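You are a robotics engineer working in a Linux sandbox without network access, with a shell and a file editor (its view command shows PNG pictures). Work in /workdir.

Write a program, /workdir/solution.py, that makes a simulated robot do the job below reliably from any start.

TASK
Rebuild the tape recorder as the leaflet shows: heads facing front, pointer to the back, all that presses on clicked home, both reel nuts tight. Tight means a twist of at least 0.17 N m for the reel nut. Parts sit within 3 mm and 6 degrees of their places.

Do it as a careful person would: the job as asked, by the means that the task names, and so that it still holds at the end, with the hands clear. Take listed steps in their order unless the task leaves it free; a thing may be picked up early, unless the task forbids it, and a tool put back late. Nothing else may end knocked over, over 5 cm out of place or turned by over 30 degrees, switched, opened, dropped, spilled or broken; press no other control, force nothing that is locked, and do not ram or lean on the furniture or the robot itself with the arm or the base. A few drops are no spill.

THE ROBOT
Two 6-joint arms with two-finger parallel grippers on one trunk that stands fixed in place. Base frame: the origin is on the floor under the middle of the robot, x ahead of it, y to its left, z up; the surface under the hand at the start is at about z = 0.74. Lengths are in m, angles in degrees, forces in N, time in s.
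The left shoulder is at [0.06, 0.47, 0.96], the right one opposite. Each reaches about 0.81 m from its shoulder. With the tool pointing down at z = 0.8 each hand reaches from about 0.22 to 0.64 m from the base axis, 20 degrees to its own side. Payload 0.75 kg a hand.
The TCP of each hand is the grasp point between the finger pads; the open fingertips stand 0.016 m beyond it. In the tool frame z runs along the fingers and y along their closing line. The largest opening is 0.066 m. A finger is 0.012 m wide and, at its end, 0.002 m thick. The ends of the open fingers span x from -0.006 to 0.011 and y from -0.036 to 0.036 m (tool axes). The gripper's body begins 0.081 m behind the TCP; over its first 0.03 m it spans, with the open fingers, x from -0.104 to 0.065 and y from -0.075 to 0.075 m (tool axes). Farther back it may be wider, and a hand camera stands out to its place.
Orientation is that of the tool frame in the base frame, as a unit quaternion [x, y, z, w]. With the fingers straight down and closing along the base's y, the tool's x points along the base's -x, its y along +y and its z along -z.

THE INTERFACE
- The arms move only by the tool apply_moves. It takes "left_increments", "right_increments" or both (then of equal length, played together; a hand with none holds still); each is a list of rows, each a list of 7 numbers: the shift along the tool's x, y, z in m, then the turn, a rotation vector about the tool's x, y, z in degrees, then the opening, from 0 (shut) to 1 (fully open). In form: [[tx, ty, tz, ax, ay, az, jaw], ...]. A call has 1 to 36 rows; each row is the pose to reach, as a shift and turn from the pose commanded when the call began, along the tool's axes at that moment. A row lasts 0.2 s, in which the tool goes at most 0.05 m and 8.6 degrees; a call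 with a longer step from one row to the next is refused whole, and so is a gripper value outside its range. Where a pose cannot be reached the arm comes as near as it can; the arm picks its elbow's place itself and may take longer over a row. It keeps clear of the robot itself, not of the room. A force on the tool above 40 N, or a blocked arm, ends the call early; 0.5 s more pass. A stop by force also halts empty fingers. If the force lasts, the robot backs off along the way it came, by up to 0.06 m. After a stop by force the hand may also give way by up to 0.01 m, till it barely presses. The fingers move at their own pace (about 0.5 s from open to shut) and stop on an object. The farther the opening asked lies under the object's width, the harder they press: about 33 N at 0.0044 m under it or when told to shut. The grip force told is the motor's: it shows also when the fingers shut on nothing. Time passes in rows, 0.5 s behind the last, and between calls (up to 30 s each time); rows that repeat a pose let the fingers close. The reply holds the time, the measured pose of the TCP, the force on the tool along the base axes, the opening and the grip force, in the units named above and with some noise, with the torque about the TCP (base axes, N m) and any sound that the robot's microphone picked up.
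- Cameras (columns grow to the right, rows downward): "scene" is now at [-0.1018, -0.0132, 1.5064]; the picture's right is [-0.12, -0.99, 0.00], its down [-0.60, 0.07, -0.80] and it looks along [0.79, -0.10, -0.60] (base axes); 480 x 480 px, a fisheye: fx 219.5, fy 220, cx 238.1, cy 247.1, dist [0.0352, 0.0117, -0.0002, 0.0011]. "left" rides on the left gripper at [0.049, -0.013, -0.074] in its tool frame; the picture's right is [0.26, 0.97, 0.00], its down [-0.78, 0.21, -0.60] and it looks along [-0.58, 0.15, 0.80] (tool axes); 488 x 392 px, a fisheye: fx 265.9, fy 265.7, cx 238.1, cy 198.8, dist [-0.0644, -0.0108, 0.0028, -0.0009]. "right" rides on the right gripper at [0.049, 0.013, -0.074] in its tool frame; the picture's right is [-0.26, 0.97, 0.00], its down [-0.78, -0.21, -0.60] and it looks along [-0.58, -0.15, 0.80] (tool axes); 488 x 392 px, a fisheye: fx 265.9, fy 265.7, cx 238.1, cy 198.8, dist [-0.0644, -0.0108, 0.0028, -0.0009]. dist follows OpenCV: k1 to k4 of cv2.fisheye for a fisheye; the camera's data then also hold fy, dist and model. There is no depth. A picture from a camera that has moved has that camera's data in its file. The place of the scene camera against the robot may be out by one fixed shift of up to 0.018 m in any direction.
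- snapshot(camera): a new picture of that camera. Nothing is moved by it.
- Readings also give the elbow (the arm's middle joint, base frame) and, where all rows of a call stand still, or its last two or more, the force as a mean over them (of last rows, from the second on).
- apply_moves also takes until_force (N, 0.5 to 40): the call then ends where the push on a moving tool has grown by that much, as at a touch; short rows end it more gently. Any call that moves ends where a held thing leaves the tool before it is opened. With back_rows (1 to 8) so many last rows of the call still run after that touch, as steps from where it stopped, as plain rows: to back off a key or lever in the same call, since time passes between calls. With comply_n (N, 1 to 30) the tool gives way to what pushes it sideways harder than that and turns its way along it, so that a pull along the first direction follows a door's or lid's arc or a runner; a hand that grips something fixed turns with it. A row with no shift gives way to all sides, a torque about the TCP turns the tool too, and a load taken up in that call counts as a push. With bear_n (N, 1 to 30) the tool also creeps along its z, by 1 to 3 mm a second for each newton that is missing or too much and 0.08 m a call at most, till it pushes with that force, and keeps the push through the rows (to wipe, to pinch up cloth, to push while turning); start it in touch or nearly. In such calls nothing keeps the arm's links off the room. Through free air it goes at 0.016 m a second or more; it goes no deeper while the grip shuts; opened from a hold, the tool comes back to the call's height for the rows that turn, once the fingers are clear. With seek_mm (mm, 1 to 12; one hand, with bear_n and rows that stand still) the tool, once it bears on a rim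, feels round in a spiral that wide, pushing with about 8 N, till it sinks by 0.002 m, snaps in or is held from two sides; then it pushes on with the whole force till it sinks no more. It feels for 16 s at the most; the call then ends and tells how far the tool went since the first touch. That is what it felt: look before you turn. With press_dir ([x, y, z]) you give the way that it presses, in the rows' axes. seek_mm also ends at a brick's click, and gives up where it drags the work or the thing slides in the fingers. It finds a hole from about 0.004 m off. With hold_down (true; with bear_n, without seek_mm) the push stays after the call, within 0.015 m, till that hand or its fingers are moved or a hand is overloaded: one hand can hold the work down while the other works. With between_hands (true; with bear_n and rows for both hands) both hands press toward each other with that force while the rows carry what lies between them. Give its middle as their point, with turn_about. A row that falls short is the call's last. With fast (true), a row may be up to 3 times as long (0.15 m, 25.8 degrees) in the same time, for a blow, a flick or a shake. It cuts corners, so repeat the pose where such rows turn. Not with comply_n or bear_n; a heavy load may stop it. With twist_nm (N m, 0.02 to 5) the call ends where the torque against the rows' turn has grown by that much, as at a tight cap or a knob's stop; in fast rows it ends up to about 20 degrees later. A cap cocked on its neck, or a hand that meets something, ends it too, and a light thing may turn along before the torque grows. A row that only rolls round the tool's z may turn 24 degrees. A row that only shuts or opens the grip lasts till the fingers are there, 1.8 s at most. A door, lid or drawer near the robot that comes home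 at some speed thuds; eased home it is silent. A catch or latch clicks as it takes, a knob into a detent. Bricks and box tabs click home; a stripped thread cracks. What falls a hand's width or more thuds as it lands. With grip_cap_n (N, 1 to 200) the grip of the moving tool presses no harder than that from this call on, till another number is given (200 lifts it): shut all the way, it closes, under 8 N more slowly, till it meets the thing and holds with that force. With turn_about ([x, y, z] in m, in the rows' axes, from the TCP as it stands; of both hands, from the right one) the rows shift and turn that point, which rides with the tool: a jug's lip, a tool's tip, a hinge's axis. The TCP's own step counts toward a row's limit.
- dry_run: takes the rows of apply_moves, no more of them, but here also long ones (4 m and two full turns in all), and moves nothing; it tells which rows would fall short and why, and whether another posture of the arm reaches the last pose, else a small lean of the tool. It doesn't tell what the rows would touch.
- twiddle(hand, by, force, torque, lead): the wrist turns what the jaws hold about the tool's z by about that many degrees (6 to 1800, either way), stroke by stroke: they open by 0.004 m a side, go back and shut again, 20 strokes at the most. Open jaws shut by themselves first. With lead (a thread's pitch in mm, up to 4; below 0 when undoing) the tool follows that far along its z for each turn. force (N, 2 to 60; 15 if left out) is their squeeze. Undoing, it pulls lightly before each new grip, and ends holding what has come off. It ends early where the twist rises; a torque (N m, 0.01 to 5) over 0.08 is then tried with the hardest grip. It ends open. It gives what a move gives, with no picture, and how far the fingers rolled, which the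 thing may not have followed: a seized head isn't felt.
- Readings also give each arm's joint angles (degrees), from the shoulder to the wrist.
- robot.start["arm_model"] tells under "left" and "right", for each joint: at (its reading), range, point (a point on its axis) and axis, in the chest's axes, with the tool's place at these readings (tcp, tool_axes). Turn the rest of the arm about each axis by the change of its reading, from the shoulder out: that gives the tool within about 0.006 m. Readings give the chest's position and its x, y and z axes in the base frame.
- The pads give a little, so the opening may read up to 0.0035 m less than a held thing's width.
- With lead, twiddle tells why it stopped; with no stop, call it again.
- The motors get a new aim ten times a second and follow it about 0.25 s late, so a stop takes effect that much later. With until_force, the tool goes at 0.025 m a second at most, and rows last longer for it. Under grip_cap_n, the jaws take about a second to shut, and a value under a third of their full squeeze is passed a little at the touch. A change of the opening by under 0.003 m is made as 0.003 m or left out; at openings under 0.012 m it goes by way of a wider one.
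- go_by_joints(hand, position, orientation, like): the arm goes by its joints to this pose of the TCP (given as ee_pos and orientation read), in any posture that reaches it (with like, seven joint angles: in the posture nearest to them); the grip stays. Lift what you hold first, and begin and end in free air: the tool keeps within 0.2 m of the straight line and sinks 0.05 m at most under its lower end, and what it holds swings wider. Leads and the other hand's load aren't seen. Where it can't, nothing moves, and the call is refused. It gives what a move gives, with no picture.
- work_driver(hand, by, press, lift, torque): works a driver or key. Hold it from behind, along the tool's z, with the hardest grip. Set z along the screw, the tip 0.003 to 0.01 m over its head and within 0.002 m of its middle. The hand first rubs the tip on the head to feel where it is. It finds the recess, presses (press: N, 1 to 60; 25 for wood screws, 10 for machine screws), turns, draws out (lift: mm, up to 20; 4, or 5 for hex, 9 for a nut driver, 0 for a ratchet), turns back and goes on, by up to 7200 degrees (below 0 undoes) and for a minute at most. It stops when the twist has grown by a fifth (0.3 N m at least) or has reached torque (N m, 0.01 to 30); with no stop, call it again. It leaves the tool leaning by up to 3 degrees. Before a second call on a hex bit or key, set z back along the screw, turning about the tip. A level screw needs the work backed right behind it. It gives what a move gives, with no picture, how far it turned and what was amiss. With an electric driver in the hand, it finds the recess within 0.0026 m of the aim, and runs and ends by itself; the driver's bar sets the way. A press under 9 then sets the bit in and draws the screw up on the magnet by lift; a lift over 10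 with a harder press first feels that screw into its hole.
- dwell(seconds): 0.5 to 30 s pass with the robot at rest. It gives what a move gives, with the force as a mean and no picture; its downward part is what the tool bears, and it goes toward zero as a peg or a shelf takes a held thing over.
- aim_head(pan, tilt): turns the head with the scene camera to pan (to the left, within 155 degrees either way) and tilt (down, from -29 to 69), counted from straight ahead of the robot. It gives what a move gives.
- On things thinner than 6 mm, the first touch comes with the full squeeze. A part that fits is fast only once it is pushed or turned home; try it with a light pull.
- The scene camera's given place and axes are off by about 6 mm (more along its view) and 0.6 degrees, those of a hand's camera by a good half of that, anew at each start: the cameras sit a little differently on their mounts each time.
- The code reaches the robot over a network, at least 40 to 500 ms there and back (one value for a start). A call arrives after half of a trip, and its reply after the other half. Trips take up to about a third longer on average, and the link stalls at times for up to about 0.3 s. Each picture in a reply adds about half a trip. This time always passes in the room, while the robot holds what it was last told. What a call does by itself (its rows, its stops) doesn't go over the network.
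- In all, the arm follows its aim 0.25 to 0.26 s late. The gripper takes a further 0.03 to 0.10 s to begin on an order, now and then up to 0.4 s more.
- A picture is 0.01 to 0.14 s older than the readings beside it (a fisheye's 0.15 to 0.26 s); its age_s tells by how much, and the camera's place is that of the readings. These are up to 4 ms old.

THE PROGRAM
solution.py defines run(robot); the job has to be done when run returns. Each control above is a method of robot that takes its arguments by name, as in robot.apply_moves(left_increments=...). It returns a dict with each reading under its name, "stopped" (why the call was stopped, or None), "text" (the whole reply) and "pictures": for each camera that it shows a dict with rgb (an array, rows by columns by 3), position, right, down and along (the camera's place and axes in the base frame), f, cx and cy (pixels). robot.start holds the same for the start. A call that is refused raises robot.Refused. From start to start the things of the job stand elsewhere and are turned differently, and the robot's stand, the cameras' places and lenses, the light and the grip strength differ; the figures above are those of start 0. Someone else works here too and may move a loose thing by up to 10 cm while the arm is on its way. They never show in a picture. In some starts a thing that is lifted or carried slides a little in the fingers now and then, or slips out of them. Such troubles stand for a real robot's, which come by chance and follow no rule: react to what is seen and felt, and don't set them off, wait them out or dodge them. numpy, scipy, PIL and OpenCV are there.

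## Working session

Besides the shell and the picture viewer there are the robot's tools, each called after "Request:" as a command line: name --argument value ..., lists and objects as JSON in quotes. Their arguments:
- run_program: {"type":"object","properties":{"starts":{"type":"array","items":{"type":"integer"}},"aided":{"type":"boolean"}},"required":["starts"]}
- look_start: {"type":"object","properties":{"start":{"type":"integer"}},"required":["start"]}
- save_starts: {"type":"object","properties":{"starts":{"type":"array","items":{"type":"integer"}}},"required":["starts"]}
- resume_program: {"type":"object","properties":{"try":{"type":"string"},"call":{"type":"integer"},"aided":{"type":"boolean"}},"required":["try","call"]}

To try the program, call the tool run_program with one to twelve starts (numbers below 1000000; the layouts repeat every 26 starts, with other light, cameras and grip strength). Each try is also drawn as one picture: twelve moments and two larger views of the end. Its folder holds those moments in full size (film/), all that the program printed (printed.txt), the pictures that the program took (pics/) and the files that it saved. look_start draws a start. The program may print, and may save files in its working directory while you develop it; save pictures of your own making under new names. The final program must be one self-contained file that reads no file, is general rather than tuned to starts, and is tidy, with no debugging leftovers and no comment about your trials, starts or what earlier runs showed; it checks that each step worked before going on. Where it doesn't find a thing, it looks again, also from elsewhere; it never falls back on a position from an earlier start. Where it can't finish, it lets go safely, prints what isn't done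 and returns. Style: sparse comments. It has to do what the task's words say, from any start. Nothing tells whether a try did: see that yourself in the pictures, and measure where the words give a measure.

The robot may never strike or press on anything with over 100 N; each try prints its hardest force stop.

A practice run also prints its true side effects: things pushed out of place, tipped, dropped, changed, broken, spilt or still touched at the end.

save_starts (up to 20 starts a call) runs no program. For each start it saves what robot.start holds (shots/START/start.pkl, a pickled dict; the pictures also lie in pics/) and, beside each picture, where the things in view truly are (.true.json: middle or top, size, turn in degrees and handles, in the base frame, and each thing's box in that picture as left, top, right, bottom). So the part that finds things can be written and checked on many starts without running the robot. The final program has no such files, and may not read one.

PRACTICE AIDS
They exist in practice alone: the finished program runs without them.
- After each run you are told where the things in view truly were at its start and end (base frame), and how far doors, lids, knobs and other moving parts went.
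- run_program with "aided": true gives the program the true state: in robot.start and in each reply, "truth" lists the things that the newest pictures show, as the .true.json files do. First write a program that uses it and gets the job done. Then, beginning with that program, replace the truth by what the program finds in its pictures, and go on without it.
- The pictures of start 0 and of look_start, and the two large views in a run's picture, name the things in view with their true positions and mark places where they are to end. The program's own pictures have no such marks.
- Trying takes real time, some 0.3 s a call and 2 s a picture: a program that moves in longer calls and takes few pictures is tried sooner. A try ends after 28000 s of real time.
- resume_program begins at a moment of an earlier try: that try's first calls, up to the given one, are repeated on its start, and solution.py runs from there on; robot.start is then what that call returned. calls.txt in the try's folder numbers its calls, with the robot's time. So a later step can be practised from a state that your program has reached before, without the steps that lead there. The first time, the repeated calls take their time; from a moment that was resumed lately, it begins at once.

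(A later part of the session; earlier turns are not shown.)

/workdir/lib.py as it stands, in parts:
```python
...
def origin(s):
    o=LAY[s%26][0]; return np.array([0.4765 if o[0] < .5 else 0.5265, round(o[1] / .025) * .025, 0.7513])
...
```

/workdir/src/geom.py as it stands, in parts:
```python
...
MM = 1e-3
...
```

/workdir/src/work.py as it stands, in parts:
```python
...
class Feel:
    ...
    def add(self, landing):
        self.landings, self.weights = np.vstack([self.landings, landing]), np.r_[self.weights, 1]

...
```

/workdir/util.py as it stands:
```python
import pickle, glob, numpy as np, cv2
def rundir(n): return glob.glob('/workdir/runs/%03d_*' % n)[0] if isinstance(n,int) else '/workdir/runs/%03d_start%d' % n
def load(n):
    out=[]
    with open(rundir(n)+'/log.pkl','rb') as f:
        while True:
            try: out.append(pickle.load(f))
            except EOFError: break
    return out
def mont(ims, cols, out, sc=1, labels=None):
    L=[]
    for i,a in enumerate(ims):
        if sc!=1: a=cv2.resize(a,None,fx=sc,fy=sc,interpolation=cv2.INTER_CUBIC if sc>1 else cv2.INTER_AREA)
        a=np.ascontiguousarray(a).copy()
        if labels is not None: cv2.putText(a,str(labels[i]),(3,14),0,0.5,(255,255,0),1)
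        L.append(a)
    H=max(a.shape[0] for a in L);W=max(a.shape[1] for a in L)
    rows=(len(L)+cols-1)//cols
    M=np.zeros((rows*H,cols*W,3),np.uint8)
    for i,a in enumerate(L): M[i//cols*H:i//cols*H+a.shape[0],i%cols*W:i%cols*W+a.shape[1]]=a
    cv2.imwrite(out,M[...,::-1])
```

```bash
cd /workdir && python - <<'EOF'
from lib import *
F=pickle.load(open('found.pkl','rb'))
for s in (8,):
    print([(o[0][2],(o[0][1][:3,3]/MM).round()) for o in F[s] if o[0][2]=='cap'])
L=load((14,138))
seen=set()
for n,name,kw,res in L:
    if isinstance(res,dict) and res.get('truth'):
        for t in res['truth']:
            if 'cap' in t['name']:
                k=tuple(np.round((np.array(t['centre'])-origin(138))*200)*5)
                if k not in seen and t['centre'][2]<.77: seen.add(k); print(n,k,t['tilt'])
EOF
grep -E "found|gone|plan|=====" runs/014_start138/out.txt | grep -E "cap" | cut -c1-150 | head -20
```

```text
[('cap', array([-186., -151.,    0.])), ('cap', array([-131., -313.,    0.])), ('cap', array([170., -57.,  -2.]))]
0 (np.float64(-190.0), np.float64(-150.0), np.float64(5.0)) 0
0 (np.float64(-130.0), np.float64(-315.0), np.float64(5.0)) 0
13 (np.float64(170.0), np.float64(-55.0), np.float64(-5.0)) 180
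283 (np.float64(-185.0), np.float64(-150.0), np.float64(5.0)) 0
309 (np.float64(-135.0), np.float64(-315.0), np.float64(5.0)) 0
      found 1602 lead 0.20 cap at [-186.2 -150.6    5. ] yaw -0 tilt 0 TRUE off [-1.3 -0.4 -0.3] yaw 34 tilt 0
      found 1399 lead 0.19 cap at [-131.5 -314.1    5. ] yaw -2 tilt 0 TRUE off [-1.   0.1 -0.3] yaw 142 tilt 0
===== cap
      found 1554 lead 0.21 cap at [-187.6 -151.1    5. ] yaw -1 tilt 0 TRUE off [ 0.1  0.1 -0.3] yaw 34 tilt 0
   plan cap cost 0.1 left SEAT w 15 [-188 -151    6] hd -72 lean +0 -> [-30 116 100] hd -30 lean +0 
===== cap
      found 1825 lead 0.15 cap at [-132.9 -314.9    5. ] yaw 1 tilt 0 TRUE off [ 0.4  0.9 -0.3] yaw 142 tilt 0
   plan cap cost 0.5 right SEAT w 15 [-133 -315    6] hd 45 lean -15 -> [ -30 -116  100] hd -105 lean -14 
===== cap
      found 1285 lead 0.17 cap at [171.2 -55.7  -6.6] yaw 180 tilt 180 TRUE off [-200.7  -60.3  106.3] yaw -6 tilt 0
      found 1900 lead 0.21 cap at [170.2 -56.9  -6.6] yaw 180 tilt 180 TRUE off [ 0.3 -0.1  0.3] yaw -4 tilt 180
      found 1885 lead 0.19 cap at [168.7 -56.5  -6.6] yaw -179 tilt 180 TRUE off [ 1.8 -0.5  0.3] yaw -4 tilt 180
      found 1783 lead 0.24 cap at [170.3 -56.9  -6.6] yaw 180 tilt 180 TRUE off [ 0.2 -0.1  0.3] yaw -4 tilt 180
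      found 337 lead 0.04 cap at [ -21.3 -114.6   75.4] yaw -117 tilt 90 TRUE off [-8.2 -1.4 24.3] yaw -6 tilt 0
      found 1959 lead 0.15 cap at [170.7 -56.3  -6.6] yaw 180 tilt 180 TRUE off [-0.2 -0.7  0.3] yaw -4 tilt 180
      found 609 lead 0.28 cap at [ 149.3 -188.6   -4.2] yaw 120 tilt 90 TRUE off [ 21.2 131.6  -2.1] yaw -4 tilt 180
      found 1613 lead 0.17 cap at [170.7 -55.1  -6.6] yaw -180 tilt 180 TRUE off [-0.2 -1.9  0.3] yaw -4 tilt 180
```

View /workdir/runs/014_start138/film.png

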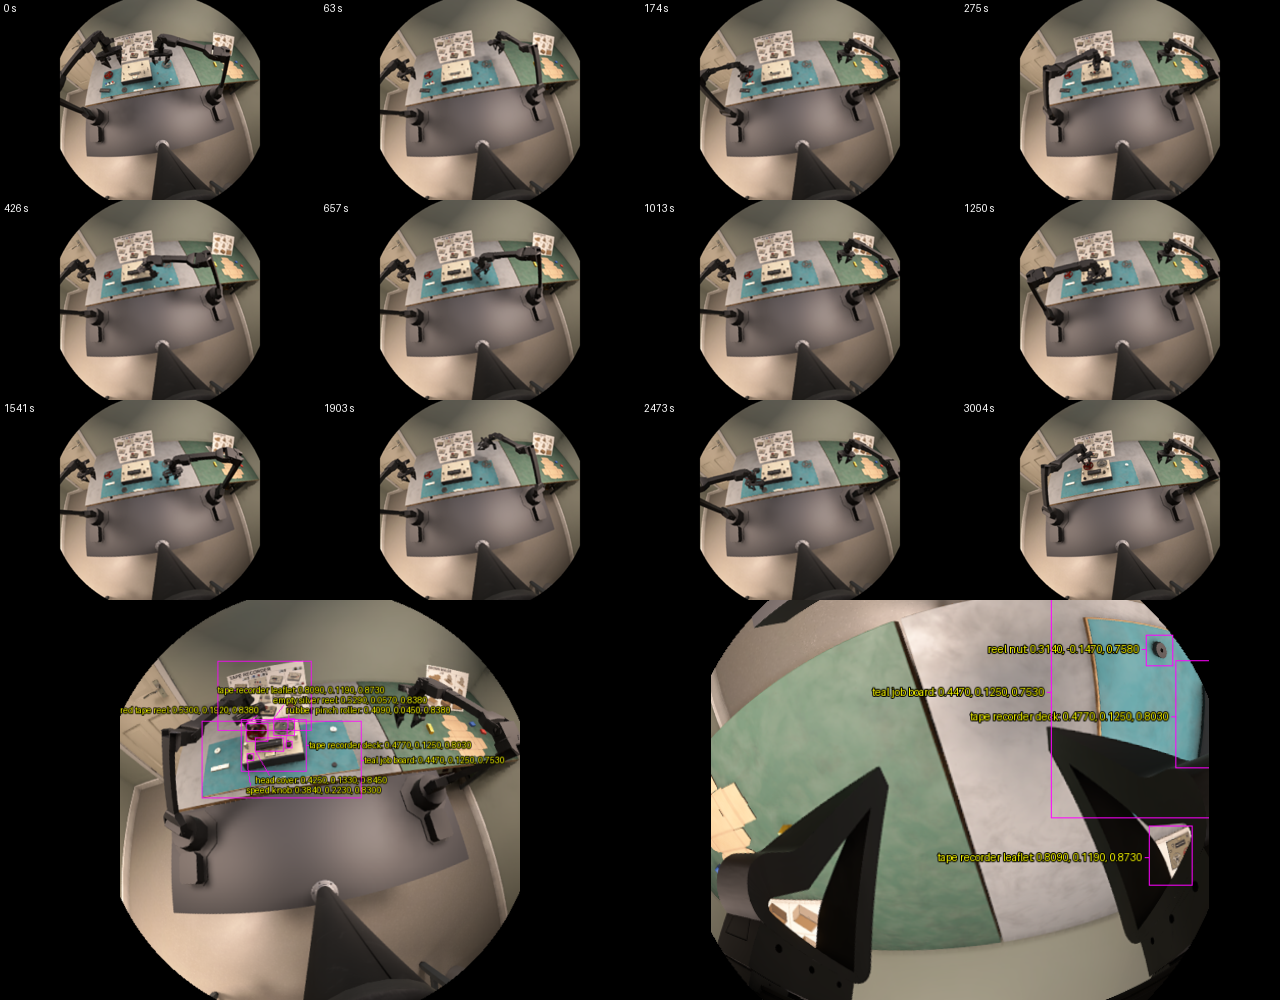

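```bash
cd /workdir && wc -l src/*.py && cat build.sh
```

```text
   247 src/arm.py
   189 src/cell.py
   432 src/detect.py
    69 src/dev.py
     7 src/devtools.py
    58 src/devwork.py
    63 src/geom.py
   151 src/grips.py
    85 src/locate.py
   126 src/models.py
   119 src/plan.py
   231 src/solids.py
   424 src/work.py
  2201 total
#!/bin/bash
# usage: build.sh file...   (core modules are put first, the dev wrapper last)
cd /workdir
cat src/geom.py src/solids.py src/models.py src/arm.py src/locate.py src/plan.py src/detect.py src/grips.py src/cell.py src/work.py src/devtools.py src/devwork.py "$@" src/dev.py > solution.py
python -c "import ast;ast.parse(open('/workdir/solution.py').read())"
```

```bash
cd /workdir && cat src/work.py
```

```text
# ---------------------------------------------------------------- picking and fitting

SEEN = 0.42
SUNK = 3.4 * MM


def spin_play(kind):
    """How far a part may be turned from where it is thought to be; no play where a turn cannot be seen."""
    return 0.02 if kind in ROUND and kind != 'knob' else 3


class Hold:
    """A part in a hand; `grip` is the tool's pose in the part's frame."""

    def __init__(self, arm, part, grip):
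        self.arm, self.part, self.grip = arm, part, grip

    @property
    def T(self):
        return self.arm.tool @ inv(self.grip)

    @property
    def outline(self):
        ends = np.vstack([s.points[s.ends] for s in BULKS[self.part.kind]])
        points = ends[:, 0] + (ends[:, 1] - ends[:, 0]) * np.linspace(0, 1, 7)[:, None, None]
        return apply(inv(self.grip), points.reshape(-1, 3))

    def tool(self, frame, height=0.0, offset=(0, 0)):
        """The tool pose that has the part over a frame."""
        return shifted(frame, [*offset, height]) @ self.grip

    def offset(self, frame):
        return self.T[:3, 3] - frame[:3, 3]

    def refit(self, view, others):
        """See how the part sits in the fingers; it may have slid."""
        play = np.linalg.inv(spring((1.5, 0.2, 1.5), (0.5, 1.2, 0.7), self.arm.tool[:3, :3]))
        if self.part.kind == 'knob':
            play[3:, 3:] += np.outer(self.T[:3, 2], self.T[:3, 2]) * (2.5 * DEG) ** 2
        T, share = track(view, self.part.kind, self.T, np.linalg.inv(play), others)
        tell_refit(self, [(share, T)])  #D
        if share > SEEN:
            self.grip = inv(T) @ self.arm.tool


class Feel:
    """Where a part will drop onto its post, judged by where it has landed: lower on the chamfer round its hole."""

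    places = np.stack(np.meshgrid(*[np.linspace(-4, 4, 33)] * 2), -1).reshape(-1, 2) * MM
    chamfers, levels = np.array([0.8, 1.4, 2.0, 2.7, 3.4])[:, None] * MM, np.linspace(-6, 6, 41) * MM

    def __init__(self):
        self.landings, self.weights = np.zeros((0, 3)), np.zeros(0)

    def add(self, landing):
        self.landings, self.weights = np.vstack([self.landings, landing]), np.r_[self.weights, 1]

    def age(self, shift):
        """A new picture has moved the map; what was felt before it counts less."""
        self.landings, self.weights = self.landings + shift, self.weights * 0.6

    def judge(self):
        """The best place to try next, and the level of the post's top."""
        def prior(d, spread):
            return -3 * np.log1p((d / spread) ** 2 / 4)
        odds = prior(np.linalg.norm(self.places, axis=1), 1.0 * MM) + prior(self.levels, 1.2 * MM)[:, None, None] + 0 * self.chamfers
        for landing, weight in zip(self.landings, self.weights):
            r = np.linalg.norm(self.places - landing[:2], axis=1)
            miss = landing[2] - self.levels[:, None, None] + 0.9 * np.maximum(self.chamfers - r, 0)
            odds += weight * np.log((np.exp(-0.5 * (miss / (0.35 * MM)) ** 2) + 0.03) * (1 - 0.9 * np.exp(-0.5 * (r / (0.5 * MM)) ** 2)))
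        belief = np.exp(odds - odds.max())
        chance = ndimage.gaussian_filter(belief.sum((0, 1)).reshape(33, 33), 2.5, mode='constant')
        return self.places[chance.argmax()], np.average(self.levels, weights=belief.sum((1, 2)))


class Fitter(Cell):
    """Takes the parts to their seats."""

    def __init__(self, robot):
        super().__init__(robot)
        self.hold, self.dice = None, np.random.default_rng(0)

    def whim(self, troubles):
        """Random costs, so that a plan that has failed is not simply made again."""
        return lambda shape: self.dice.random(shape) * 0.4 * troubles

    def surroundings(self, part):
        return [(BENCH, np.eye(4))] + self.things(part)

    def check_hold(self):
        """Look at the part in the fingers; gives how far that has moved the hand's known place."""
        hold, before = self.hold, self.hold.arm.tool
        hold.refit(self.look(hold.arm, hold), self.surroundings(hold.part))
        return apply(hold.arm.tool, PAD) - apply(before, PAD)

    def reach_round(self, arm, grasp, opening):
        """Lower the fingers round a part."""
        above = shifted(grasp, Z * 0.018)
        arm.go(above, jaw=min(opening / JAW, 1), rest=2)
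        arm.settle(above, 0.0012, 2)
        arm.go(grasp, 0.008, free=False)
        if arm.miss(grasp) < 0.004:
            arm.settle(grasp, 0.0015, 2, free=False)

    def take(self, arm, grasp, width, kind):
        tell(arm, 'at the grasp %s' % (gap(grasp, arm.tool)[:3] / MM))  #D
        if arm.miss(grasp) > 0.0035:
            raise Trouble('the fingers did not get round the %s' % kind)
        arm.grip(0)
        if not -0.005 < arm.opening - width < 0.003:
            tell(arm, 'shut')  #D
            raise Trouble('the fingers did not get hold of the %s' % kind)

    def pick(self, part, arm, grasp, width, slack):
        grip, part.inspected = inv(part.T) @ grasp, False
        self.travel(arm, shifted(grasp, Z * 0.035))
        play, spin = 0.02 if part.level else 1.0, spin_play(part.kind) if abs(part.T[2, 2]) > 0.9 else 3
        T, share = track(self.look(arm), part.kind, part.T, spring((1.5, 1.5, 0.2 + 0.3 * play), (play, play, spin)), self.surroundings(part))
        tell_part('sighted %.2f %s' % (share, gap(part.T, T) / U6), part.kind, T)  #D
        if share < SEEN:
            raise Trouble('the %s is not where it was' % part.kind)
        part.put(T)
        grasp = T @ grip
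        self.reach_round(arm, grasp, width + slack)
        self.take(arm, grasp, width, part.kind)
        arm.width = arm.opening
        d = gap(pose(PAD), inv(grasp) @ arm.tool @ pose(PAD)) * [1, 0, 1, 0, 1, 0]
        self.hold = Hold(arm, part, grip @ nudged(pose(PAD), d) @ pose(-PAD))
        arm.go(shifted(arm.tool, Z * 0.016), 0.006, free=False, rest=0)
        self.rise(arm, 0.016)
        self.check_hold()

    def rise(self, arm, height, **options):
        path = arm.line(shifted(arm.tool, Z * height), 0.01)
        path = path[~np.isnan(path).any(1)]
        if len(path):
            arm.follow(path, **options)

    def withdraw(self, arm):
        """Open the fingers a little and draw them straight up."""
        arm.follow([arm.q], free=False)
        if arm.jaw == 0:
            arm.grip(arm.opening + DROP_GAP)
        arm.go(shifted(arm.tool, Z * 0.02), 0.007, free=False, rest=0)
        self.rise(arm, 0.015)

    def let_go(self):
        hold, self.hold = self.hold, None
        hold.part.put(hold.T)
        hold.arm.width = 0.0
        self.withdraw(hold.arm)

    def set_down(self, frame):
        hold, arm = self.hold, self.hold.arm
        self.travel(arm, hold.tool(frame, 0.02), hold)
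        self.check_hold()
        arm.settle(hold.tool(frame, 0.007), 0.0015, 3)
        for depth in (0.001, 0.003):
            if hold.offset(frame)[2] > 0.001:
                arm.go(hold.tool(frame, -depth), 0.004, free=False, rest=2)
        tell(arm, 'set down %s' % (hold.offset(frame) / MM))  #D
        if np.linalg.norm(hold.offset(frame)) > 0.007:
            raise Trouble('the %s does not come down on the bench' % hold.part.kind)
        self.let_go()

    def dip(self, top, aim, level):
        """Lower the held part onto the top of its post at one place; gives where it lands."""
        hold, arm = self.hold, self.hold.arm
        high, low = max(level, 0) + 0.003, min(level, 0) - 0.0055
        way = [(high, hold.offset(top)[:2]), (high, aim)] + [(z, aim) for z in high + (low - high) * np.array([0.06, 0.24, 0.47, 0.7, 1])]
        arm.follow(arm.through([hold.tool(top, z, p) for z, p in way]), free=False)
        tell(arm, 'peck %s aim %s level %.1f landed %s' % (hold.part.kind, aim / MM, level / MM, hold.offset(top) / MM))  #D
        if -SUNK < hold.offset(top)[2] - level < -0.0014:
            arm.go(hold.tool(top, level - 0.008, hold.offset(top)[:2]), 0.003, push=-Z * 4, free=False)
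            tell(arm, '  deeper %s' % (hold.offset(top) / MM))  #D
        return hold.offset(top)

    def peck(self, top, feel, wobble):
        """Dip the part here and there, turned a little this way and that, until it sinks onto its post."""
        lag = np.zeros(2)
        for _ in range(9):
            aim, level = feel.judge()
            landed = self.dip(top @ pose(R=about_z(self.dice.normal() * wobble)), aim - lag, level)
            if landed[2] < level - SUNK:
                return True
            feel.add(landed)
            lag += 0.3 * (landed[:2] - aim)
        return False

    def push(self, arm, goal, forces):
        """Push down ever harder until something clicks."""
        for force in forces:
            if arm.clicked or not arm.go(goal, push=-Z * force, free=False, rest=2):
                break
            tell(arm, 'push %d %s' % (force, gap(goal, arm.tool)[:3] / MM))  #D

    def sink(self, frame, entry, clicks, feel):
        """Take a part that has found its post down to its seat; tells whether it is far enough on to be let go."""
        hold, arm = self.hold, self.hold.arm
        axis, level = hold.offset(frame)[:2], feel.judge()[1]
        arm.go(hold.tool(frame, min(level, 0) - 0.001, axis), 0.005, free=False)
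        tell(arm, 'down %s' % (hold.offset(frame) / MM))  #D
        if clicks:
            self.push(arm, hold.tool(frame, min(level, 0) - 0.002, axis), (8, 13, 18))
        for _ in range(6 * (entry > 0.02)):
            height = hold.offset(frame)[2]
            if not 0.0025 < height - level < entry - 0.006:
                break
            aside = axis + self.dice.normal(size=2) * 0.0008
            way = [(height + 0.002, axis), (height + 0.002, aside)] + [(z, aside) for z in np.linspace(height, max(height - 0.008, -0.003), 3)]
            arm.follow(arm.through([hold.tool(frame, z, p) for z, p in way]), free=False)
            tell(arm, 'wiggle %s' % (hold.offset(frame) / MM))  #D
        if arm.clicked:
            return True
        if clicks:
            feel.age(self.check_hold())
            level = feel.judge()[1]
        feel.add(hold.offset(frame) - Z * entry)
        return hold.offset(frame)[2] - level < min(entry - SUNK, max(0.003, entry - 0.01))

    def engage(self, frame, entry, clicks):
        """Bring the held part from above its post down onto it."""
        hold, arm, feel, top = self.hold, self.hold.arm, Feel(), shifted(frame, Z * entry)
        for attempt in range(4):
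            feel.age(self.check_hold())
            tell_part('over', hold.part.kind, hold.T)  #D
            arm.settle(hold.tool(top, 0.004), 0.001, 3)
            if entry < 0.006:
                # So short a drop can only be told from the level of the top, felt beside the hole.
                feel.add(self.dip(top, 0.0055 * arm.tool[:2, 1], 0.0))
            if self.peck(top, feel, attempt * 0.0005 / RADII[hold.part.kind]) and self.sink(frame, entry, clicks, feel):
                return
            arm.go(hold.tool(top, 0.008, hold.offset(top)[:2]), 0.005, free=False, rest=0)
            arm.settle(hold.tool(top, 0.012), 0.001, 3)
        raise Trouble('the %s does not go onto its post' % hold.part.kind)

    def thumb(self, part, clicks):
        """Press a part down with the fingertips; gives the arm that did it."""
        opening = 0.0 if clicks else min(RADII[part.kind], 0.024)
        top = apply(part.T, MIDDLES[part.kind] * [1, 1, 2])
        tips = [4.3 * MM, 0, 0.016] - np.outer(np.sign(FACINGS[:, 2, 0].round(2)) * 4.9 * MM, X)
        tools, relief = touching(top, tips), self.relief()
        lean = (np.arccos(-tools[:, 2, 2].clip(-1, 1)) / (35 * DEG)) ** 2
        cost = np.array([posture_cost(arm, tools) + room_cost(relief, raised(tools, 0.001), opening) + lean + 0.5 * arm.parked
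                         + 0.3 * np.nan_to_num(np.abs(arm.joints(tools) - arm.q)).max(1) for arm in self.arms])
        if not np.isfinite(cost.min()):
            raise Trouble('no hand can press on the %s' % part.kind)
        a, k = np.unravel_index(cost.argmin(), cost.shape)
        arm, tool = self.arms[a], tools[k]
        self.travel(arm, shifted(tool, Z * 0.025))
        self.look(arm)
        arm.clicked = False
        arm.go(shifted(tool, Z * 0.02), jaw=opening / JAW, rest=3)
        arm.settle(shifted(tool, Z * 0.005), 0.001, 3)
        self.push(arm, tool, (6, 14, 20, 25) if clicks else (6,))
        arm.follow([arm.q], free=False)
        self.rise(arm, 0.03, free=False)
        return arm

    def height_on(self, arm, part, frame, entry):
        """How high above its seat a part is seen on its post."""
        arm.grip(JAW)
        view, taken = self.look(arm), []
        for _ in range(4):
            if view:
                play = spring((1.2, 1.2, 1.2), (0.6, 0.6, spin_play(part.kind)))
                fits = [track(view, part.kind, shifted(frame, Z * h), play, self.surroundings(part)) for h in np.arange(0, entry - 0.002, 0.006)]
                shares = [share - 0.02 * bool(i) - (np.linalg.norm(gap(frame, T)[:2]) > 0.003) for i, (T, share) in enumerate(fits)]
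                tell_part('on post %s %s' % (np.array(shares) * 100, gap(frame, fits[np.argmax(shares)][0]) / U6), part.kind, fits[np.argmax(shares)][0])  #D
                if max(shares) > SEEN:
                    return gap(frame, fits[np.argmax(shares)][0])[2]
                taken.append(view)
            view = self.look_at(frame[:3, 3], 0.165, taken)
        raise Trouble('the %s is not on its post' % part.kind)

    def mount(self, frame, entry, clicks):
        """Put the held part on its seat and make sure that it is home."""
        hold, arm, part = self.hold, self.hold.arm, self.hold.part
        self.travel(arm, hold.tool(frame, entry + 0.012), hold)
        arm.clicked = False
        try:
            self.engage(frame, entry, clicks)
        except Slip as slip:
            print('Looking where it went: %s.' % slip)
        self.let_go()
        for presses in range(3):
            if clicks and arm.clicked:
                break
            height = self.height_on(arm, part, frame, entry)
            part.put(shifted(frame, Z * height))
            if height < 0.003 and (presses == 2 or not clicks):
                break
            if presses == 2:
                part.inspected = True
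                raise Trouble('the %s does not go home' % part.kind)
            arm = self.thumb(part, clicks)
        part.put(frame)
        after_mount(self, arm, part)  #D

    def put_aside(self):
        """Leave the held part on a free spot, as it is held."""
        hold = self.hold
        kind, relief = hold.part.kind, self.relief(hold.part)
        frames = np.array([resting(kind, R @ hold.T[:3, :3], p[2] / MM, p, Z)
                           for p in free_spots(kind, relief, self.between) if p[2] < 0.001 for R in spins(24)[:, :3, :3]])
        cost = handling(hold.arm, raised(frames, 0.002), hold.grip[None], np.array([hold.arm.opening]), relief, DROP_GAP)
        self.set_down(frames[(cost + self.whim(2)(cost.shape)).argmin()])

    def recover(self):
        """Get the hands empty and off the work."""
        for _ in range(3):
            if self.hold and self.hold.arm.width:
                with suppress(Trouble):
                    self.put_aside()
        if self.hold:
            hold, self.hold = self.hold, None
            relief = self.relief(hold.part)
            if hold.arm.width:
                with suppress(Trouble):
                    hold.arm.go(shifted(hold.arm.tool, -Z * relief.room(hold.arm.tool, hold.outline, 0)), 0.005, free=False)
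            hold.arm.width = 0.0
            hold.part.put(pose([*hold.T[:2, 3], relief.height(hold.T[:3, 3], 0)]))
        for arm in self.arms:
            if not arm.parked:
                with suppress(Trouble):
                    self.withdraw(arm)

    def fit(self, kind, seats, entry, clicks):
        """Bring one part of this kind to one of the seats; gives the part."""
        troubles = 0
        for move in range(16):
            place, whim = None, self.whim(max(troubles, move - 3))
            try:
                part = self.choose(kind)
                place = part.middle
                arm, grasp, release, width, final, slack = plan_move(self.arms, part, seats, self.relief(), self.between, whim)
                frame = release @ inv(grasp) @ part.T
                self.pick(part, arm, grasp, width, slack)
                place = None
                if final:
                    self.mount(frame, entry * MM, clicks)
                    self.loose.remove(part)
                    self.fitted.append(part)
                    return part
                self.set_down(frame)
            except Trouble as trouble:
                print('Trying again: %s.' % trouble)
                troubles += 1
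                self.letdowns += [] if place is None else [place]
                self.recover()
        raise Lost('the %s could not be fitted' % kind)

    def nut_height(self, arm, nut):
        """The height at which a nut is seen, or else believed to be."""
        T, share = track(self.look(arm), 'nut', nut.T, spring((0.7, 0.7, 1.0), (0.5, 0.5, 0.02)), self.surroundings(nut))
        tell_part('nut seen %.2f dz %.1f' % (share, (T[2, 3] - nut.T[2, 3]) / MM), 'nut', T)  #D
        return (T if share > SEEN else nut.T)[2, 3]

    def screw(self, nut, bottom, troubles):
        """Turn a nut down its thread, stroke by stroke, until it has resisted three times running."""
        arm, grip, span = best_stroke(self.arms, nut.T, self.relief(), self.whim(troubles))
        width = HOLDS['nut'][0][2] * MM

        def tool(turned=0.0, height=0.0):
            return shifted(nut.T, Z * height) @ pose(R=about_z(-turned)) @ grip

        def swing(goal, height=0.0, **options):
            now = -gap(tool(), arm.tool)[5]
            angles = np.linspace(now, goal, int(abs(goal - now) / (7.5 * DEG)) + 2)[1:]
            return arm.follow(arm.through([tool(a, height) for a in angles]), **options)

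        self.travel(arm, tool(0, 0.03))
        self.look(arm)
        self.reach_round(arm, tool(), width + 0.009)
        stops, total = 0, 0.0
        for stroke in range(1, int(22 * np.pi / span)):
            arm.settle(tool(), 0.002, 2)
            self.take(arm, tool(), width, 'nut')
            down = nut.T[2, 3] < bottom + 0.002
            if down and (stops > 2 or total > 17 * np.pi):
                swing(min(span, 35 * DEG), free=False)
                tell(arm, 'FIRM %s torque %s' % (gap(tool(), arm.tool) / U6, arm.torque * 100))  #D
                return self.withdraw(arm)
            if stops > 3:
                raise Trouble('the nut binds on its thread')
            swing(span, -0.0005, free=False, twist_nm=0.2)
            stops, turned = (stops + 1) * bool(arm.reply['stopped']), -gap(tool(), arm.tool)[5]
            tell(arm, 'stroke %d turned %.0f off %s torque %s' % (stroke, turned / DEG, gap(tool(turned), arm.tool) / U6, arm.torque * 100))  #D
            total += turned
            arm.grip(width + 0.009)
            swing(0.0)
            height = nut.T[2, 3] - PITCH * turned / (2 * np.pi)
            if stops or stroke % 6 == 0:
                height += 0.5 * (self.nut_height(arm, nut) - height)
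            nut.T[2, 3] = np.clip(height, bottom, bottom + THREAD)
        raise Trouble('the nut does not get tight')

    def tighten(self, nut):
        bottom = nut.T[2, 3] - THREAD
        for troubles in range(5):
            try:
                return self.screw(nut, bottom, troubles)
            except Trouble as trouble:
                print('Trying again: %s.' % trouble)
                self.recover()
        raise Lost('a nut could not be tightened')

    def do_step(self, kind, seats, entry, clicks):
        while seats:
            print('=====', kind); DEV.keep(self)  #D
            part = self.fit(kind, seats, entry, clicks)
            seats = [seat for seat in seats if np.linalg.norm(seat[:2, 3] - part.T[:2, 3]) > 0.01]
            if kind == 'nut':
                self.tighten(part)
            self.wanted.remove(kind)

    def clear_off(self):
        if self.hold:
            self.recover()
        for arm in 2 * self.arms:
            with suppress(Trouble):
                self.park(arm)
```

```bash
cd /workdir && cat src/cell.py
```

```text
# ---------------------------------------------------------------- looking and moving about

HAND_POINTS = np.vstack([both_sides(TIP_POINTS, JAW), both_sides(SHANK_POINTS, JAW), BODY_POINTS])
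FACINGS = np.array([facing(h * DEG, a * DEG) for h in range(-180, 180, 15) for a in (-45, -35, -25, -12, 0, 12, 25, 35, 45)])
TOUR = [np.array([x, y * side, 0]) * MM for side in (1, -1) for x, y in (
    (-170, 0), (-180, 150), (-180, 290), (-170, 420), (-40, 400), (110, 380), (130, 230), (-20, 230))]
NOOKS = [np.array(p) * MM for p in ((-50, 70, DECK), (-50, -70, DECK), (50, 70, DECK), (50, -70, DECK),
                                    (160, 110, 0), (160, -110, 0), (0, 500, 0), (0, -500, 0))]
TRUNK = [box(-200, 185, -700, 700, 700, 850, BLACK)]
HOLDERS = [np.array([*p, 16]) * MM for p in STANDS + SLOTS]


def touching(point, tips):
    """Tool poses of all facings that have the tool's points `tips` at a point."""
    tools = np.tile(np.eye(4), (len(FACINGS), 1, 1))
    tools[:, :3, :3] = FACINGS
    tools[:, :3, 3] = point - (FACINGS @ np.asarray(tips)[..., None])[..., 0]
    return tools


def raised(tools, height):
    return tools + pose(Z * height) - np.eye(4)


class Cell:
    """The two arms and what is known about the bench."""

    def __init__(self, robot):
        bench = find_bench(View(robot.start['pictures']['scene']))
        self.arms, self.between = [Arm(robot, name, bench) for name in ('left', 'right')], -bench[1, 3]
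        self.backdrop = [([box(195, 400, -220, 220, TABLE, 320, WHITE, trust=0)], np.eye(4))]
        self.loose, self.fitted = [], []
        self.wanted = [kind for kind, seats, _, _ in STEPS for _ in seats]
        self.last_seen, self.letdowns = {}, []
        for arm in self.arms:
            view = View(robot.start['pictures'][arm.name])
            arm.find_mount(view)
            locate(arm, arm.placed(view))

    def fixtures(self, but=None):
        return self.backdrop + [(BULKS[part.kind], part.T) for part in self.fitted if part is not but]

    def things(self, but=None):
        return self.fixtures(but) + [(SHAPES[part.kind], part.T) for part in self.loose if part is not but]

    def relief(self, but=None):
        return Relief([(BENCH, np.eye(4)), (TRUNK, self.arms[0].base)] + self.things(but))

    def move(self, arm, goal, hold=None):
        relief = self.relief(hold and hold.part)
        outline, step, jaw = (np.vstack([HAND_POINTS, hold.outline]), 0.025, 0.0) if hold else (HAND_POINTS, 0.035, 1.0)
        for _ in range(2):
            if arm.follow(route(arm, goal, relief, outline, step), jaw):
                tell(arm, 'travel miss %s' % (gap(goal, arm.tool) / U6))  #D
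                return
            tell(arm, 'TRAVEL CUT %s' % (gap(goal, arm.tool) / U6))  #D
            if arm.reply['stopped']:
                raise Trouble('the %s hand was stopped on its way' % arm.name)
        if arm.miss(goal) > 0.012:
            raise Trouble('the %s hand does not get to its goal' % arm.name)

    def park(self, arm):
        if not arm.parked:
            self.move(arm, arm.base @ pose([0.33, arm.side * 0.45, 0.98], facing(0)))
            arm.parked = True

    def travel(self, arm, goal, hold=None):
        for other in self.arms:
            if other is not arm:
                self.park(other)
        arm.parked = False
        self.move(arm, goal, hold)

    def look(self, arm, hold=None):
        """A picture from the hand's camera, located on the bench."""
        view = arm.picture()
        bare = list(view.riders)
        if hold:
            view.riders.append((BULKS[hold.part.kind], inv(hold.grip @ arm.mount)))
        before = view.T  #D
        view.support = locate(arm, view, others=self.things(hold and hold.part))
        view.riders = bare
        noted_view(self, arm, view, before, hold)  #D
        return view

    def look_at(self, p, distance, taken=()):
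        """A view of a point from a handy direction that differs from those taken; None if there is none."""
        relief, options = self.relief(), []
        for arm in self.arms:
            gaze = unit(PAD + X * 0.008 - arm.mount[:3, 3])
            tools, rays = touching(p, arm.mount[:3, 3] + gaze * distance), FACINGS @ gaze
            cost = posture_cost(arm, tools) + room_cost(relief, raised(tools, -0.01), JAW) + 0.5 * arm.parked
            cost += (np.arccos(-rays[:, 2]) / (20 * DEG) - 1.1) ** 2 + 0.3 * np.nan_to_num(np.abs(arm.joints(tools) - arm.q)).max(1)
            cost += 0.5 * unit(rays * [1, 1, 0]) @ unit(p * [1, 0.6, 0])
            cost += 10 * (cast(p + Z * 0.02, -rays, [(BENCH, np.eye(4))] + self.backdrop)[3] >= 0)
            for view in taken:
                cost += 3 * np.exp(-((rays - unit(p - view.T[:3, 3])) ** 2).sum(1) / 0.2)
            options.append((cost.min(), arm, tools[cost.argmin()]))
        cost, arm, tool = min(options, key=lambda o: o[0])
        if not np.isfinite(cost):
            return None
        try:
            self.travel(arm, tool)
        except Trouble as trouble:
            print('Looking from elsewhere: %s.' % trouble)
        view = self.look(arm)
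        return view if view.support else None

    def views(self, points, distance, taken=()):
        views = []
        for p in points:
            near = [v for v in [*taken, *views] if angle(p - v.T[:3, 3], v.T[:3, 2]) < 25 * DEG]
            views += filter(None, [self.look_at(p, distance, near)])
        return views

    def strikes(self, p):
        """How often taking a part from this place has failed."""
        return sum(np.linalg.norm(p - q) < 0.015 for q in self.letdowns)

    def take_stock(self, views, hints=(), reach=np.inf):
        """Bring the list of loose parts up to date with these views, within reach of the first hint."""
        sights = [Sight(view, self.fixtures()) for view in views]

        def gone(part):
            p = part.middle
            near = [s for s in best_sights(sights, p) if s.shows(p, RADII[part.kind]) > 0.8 and s.pixel(p) < 1.1]
            return near and max(s.worth(part.kind, part.T) for s in near) < 0.15 * part.evidence

        def admits(p):
            return self.strikes(p) < 3 and (np.isinf(reach) or np.linalg.norm(p - hints[0]) < reach)

        kept = [part for part in self.loose if not gone(part)]
        self.last_seen.update({part.kind: part.middle for part in self.loose if part not in kept})
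        found = find_parts(sights, self.wanted, kept, hints, admits)
        tell_stock(self, kept, found)  #D
        self.loose = sort_out(kept + found, self.wanted)

    def survey(self):
        views = [view for view in [self.look_at(p, 0.24) for p in TOUR] if view]
        if not views:
            raise Lost('the bench is not in sight')
        self.backdrop = [(LEAFLET, find_leaflet(views))]
        self.take_stock(views, HOLDERS)

    def inspect(self, part):
        """Find a part anew in close views; in more of them if it could be taken for something else."""
        p, views, here = part.middle, [], [part]
        self.last_seen[part.kind] = p
        for _ in range(2):
            views += self.views([p] * 2, 0.165, views)
            if views:
                self.loose = [other for other in self.loose if other not in here]
                self.take_stock(views, [p], 0.13)
                here = [other for other in self.loose if np.linalg.norm(other.middle - p) < 0.015]
                if all(other.lead > 0.1 for other in here):
                    break
        for other in here:
            other.inspected = True

    def search(self, kind):
        """Look for a missing kind, first where it was last seen."""
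        last = self.last_seen.get(kind, NOOKS[4])
        points = [last] * 2 + sorted(TOUR + NOOKS, key=lambda p: np.linalg.norm(p - last))
        taken = []
        for i in range(0, 2 * len(points), 2):
            if any(part.kind == kind for part in self.loose):
                return
            if i == len(points):
                self.letdowns.clear()
            taken += self.views((2 * points)[i:i + 2], 0.22, taken)
            self.take_stock(taken[-3:], HOLDERS * (kind in HEADS + REELS))
        raise Lost('the %s is nowhere to be seen' % kind)

    def choose(self, kind):
        """A loose part of this kind whose place is well known."""
        for _ in range(12):
            self.loose = [part for part in self.loose if self.strikes(part.middle) < 3]
            self.search(kind)
            part = min((p for p in self.loose if p.kind == kind), key=lambda p: (self.strikes(p.middle), not p.inspected, p.tilt))
            if part.inspected:
                return part
            self.inspect(part)
        raise Lost('the %s cannot be made out' % kind)


class Lost(Exception):
    """The job cannot go on."""
```

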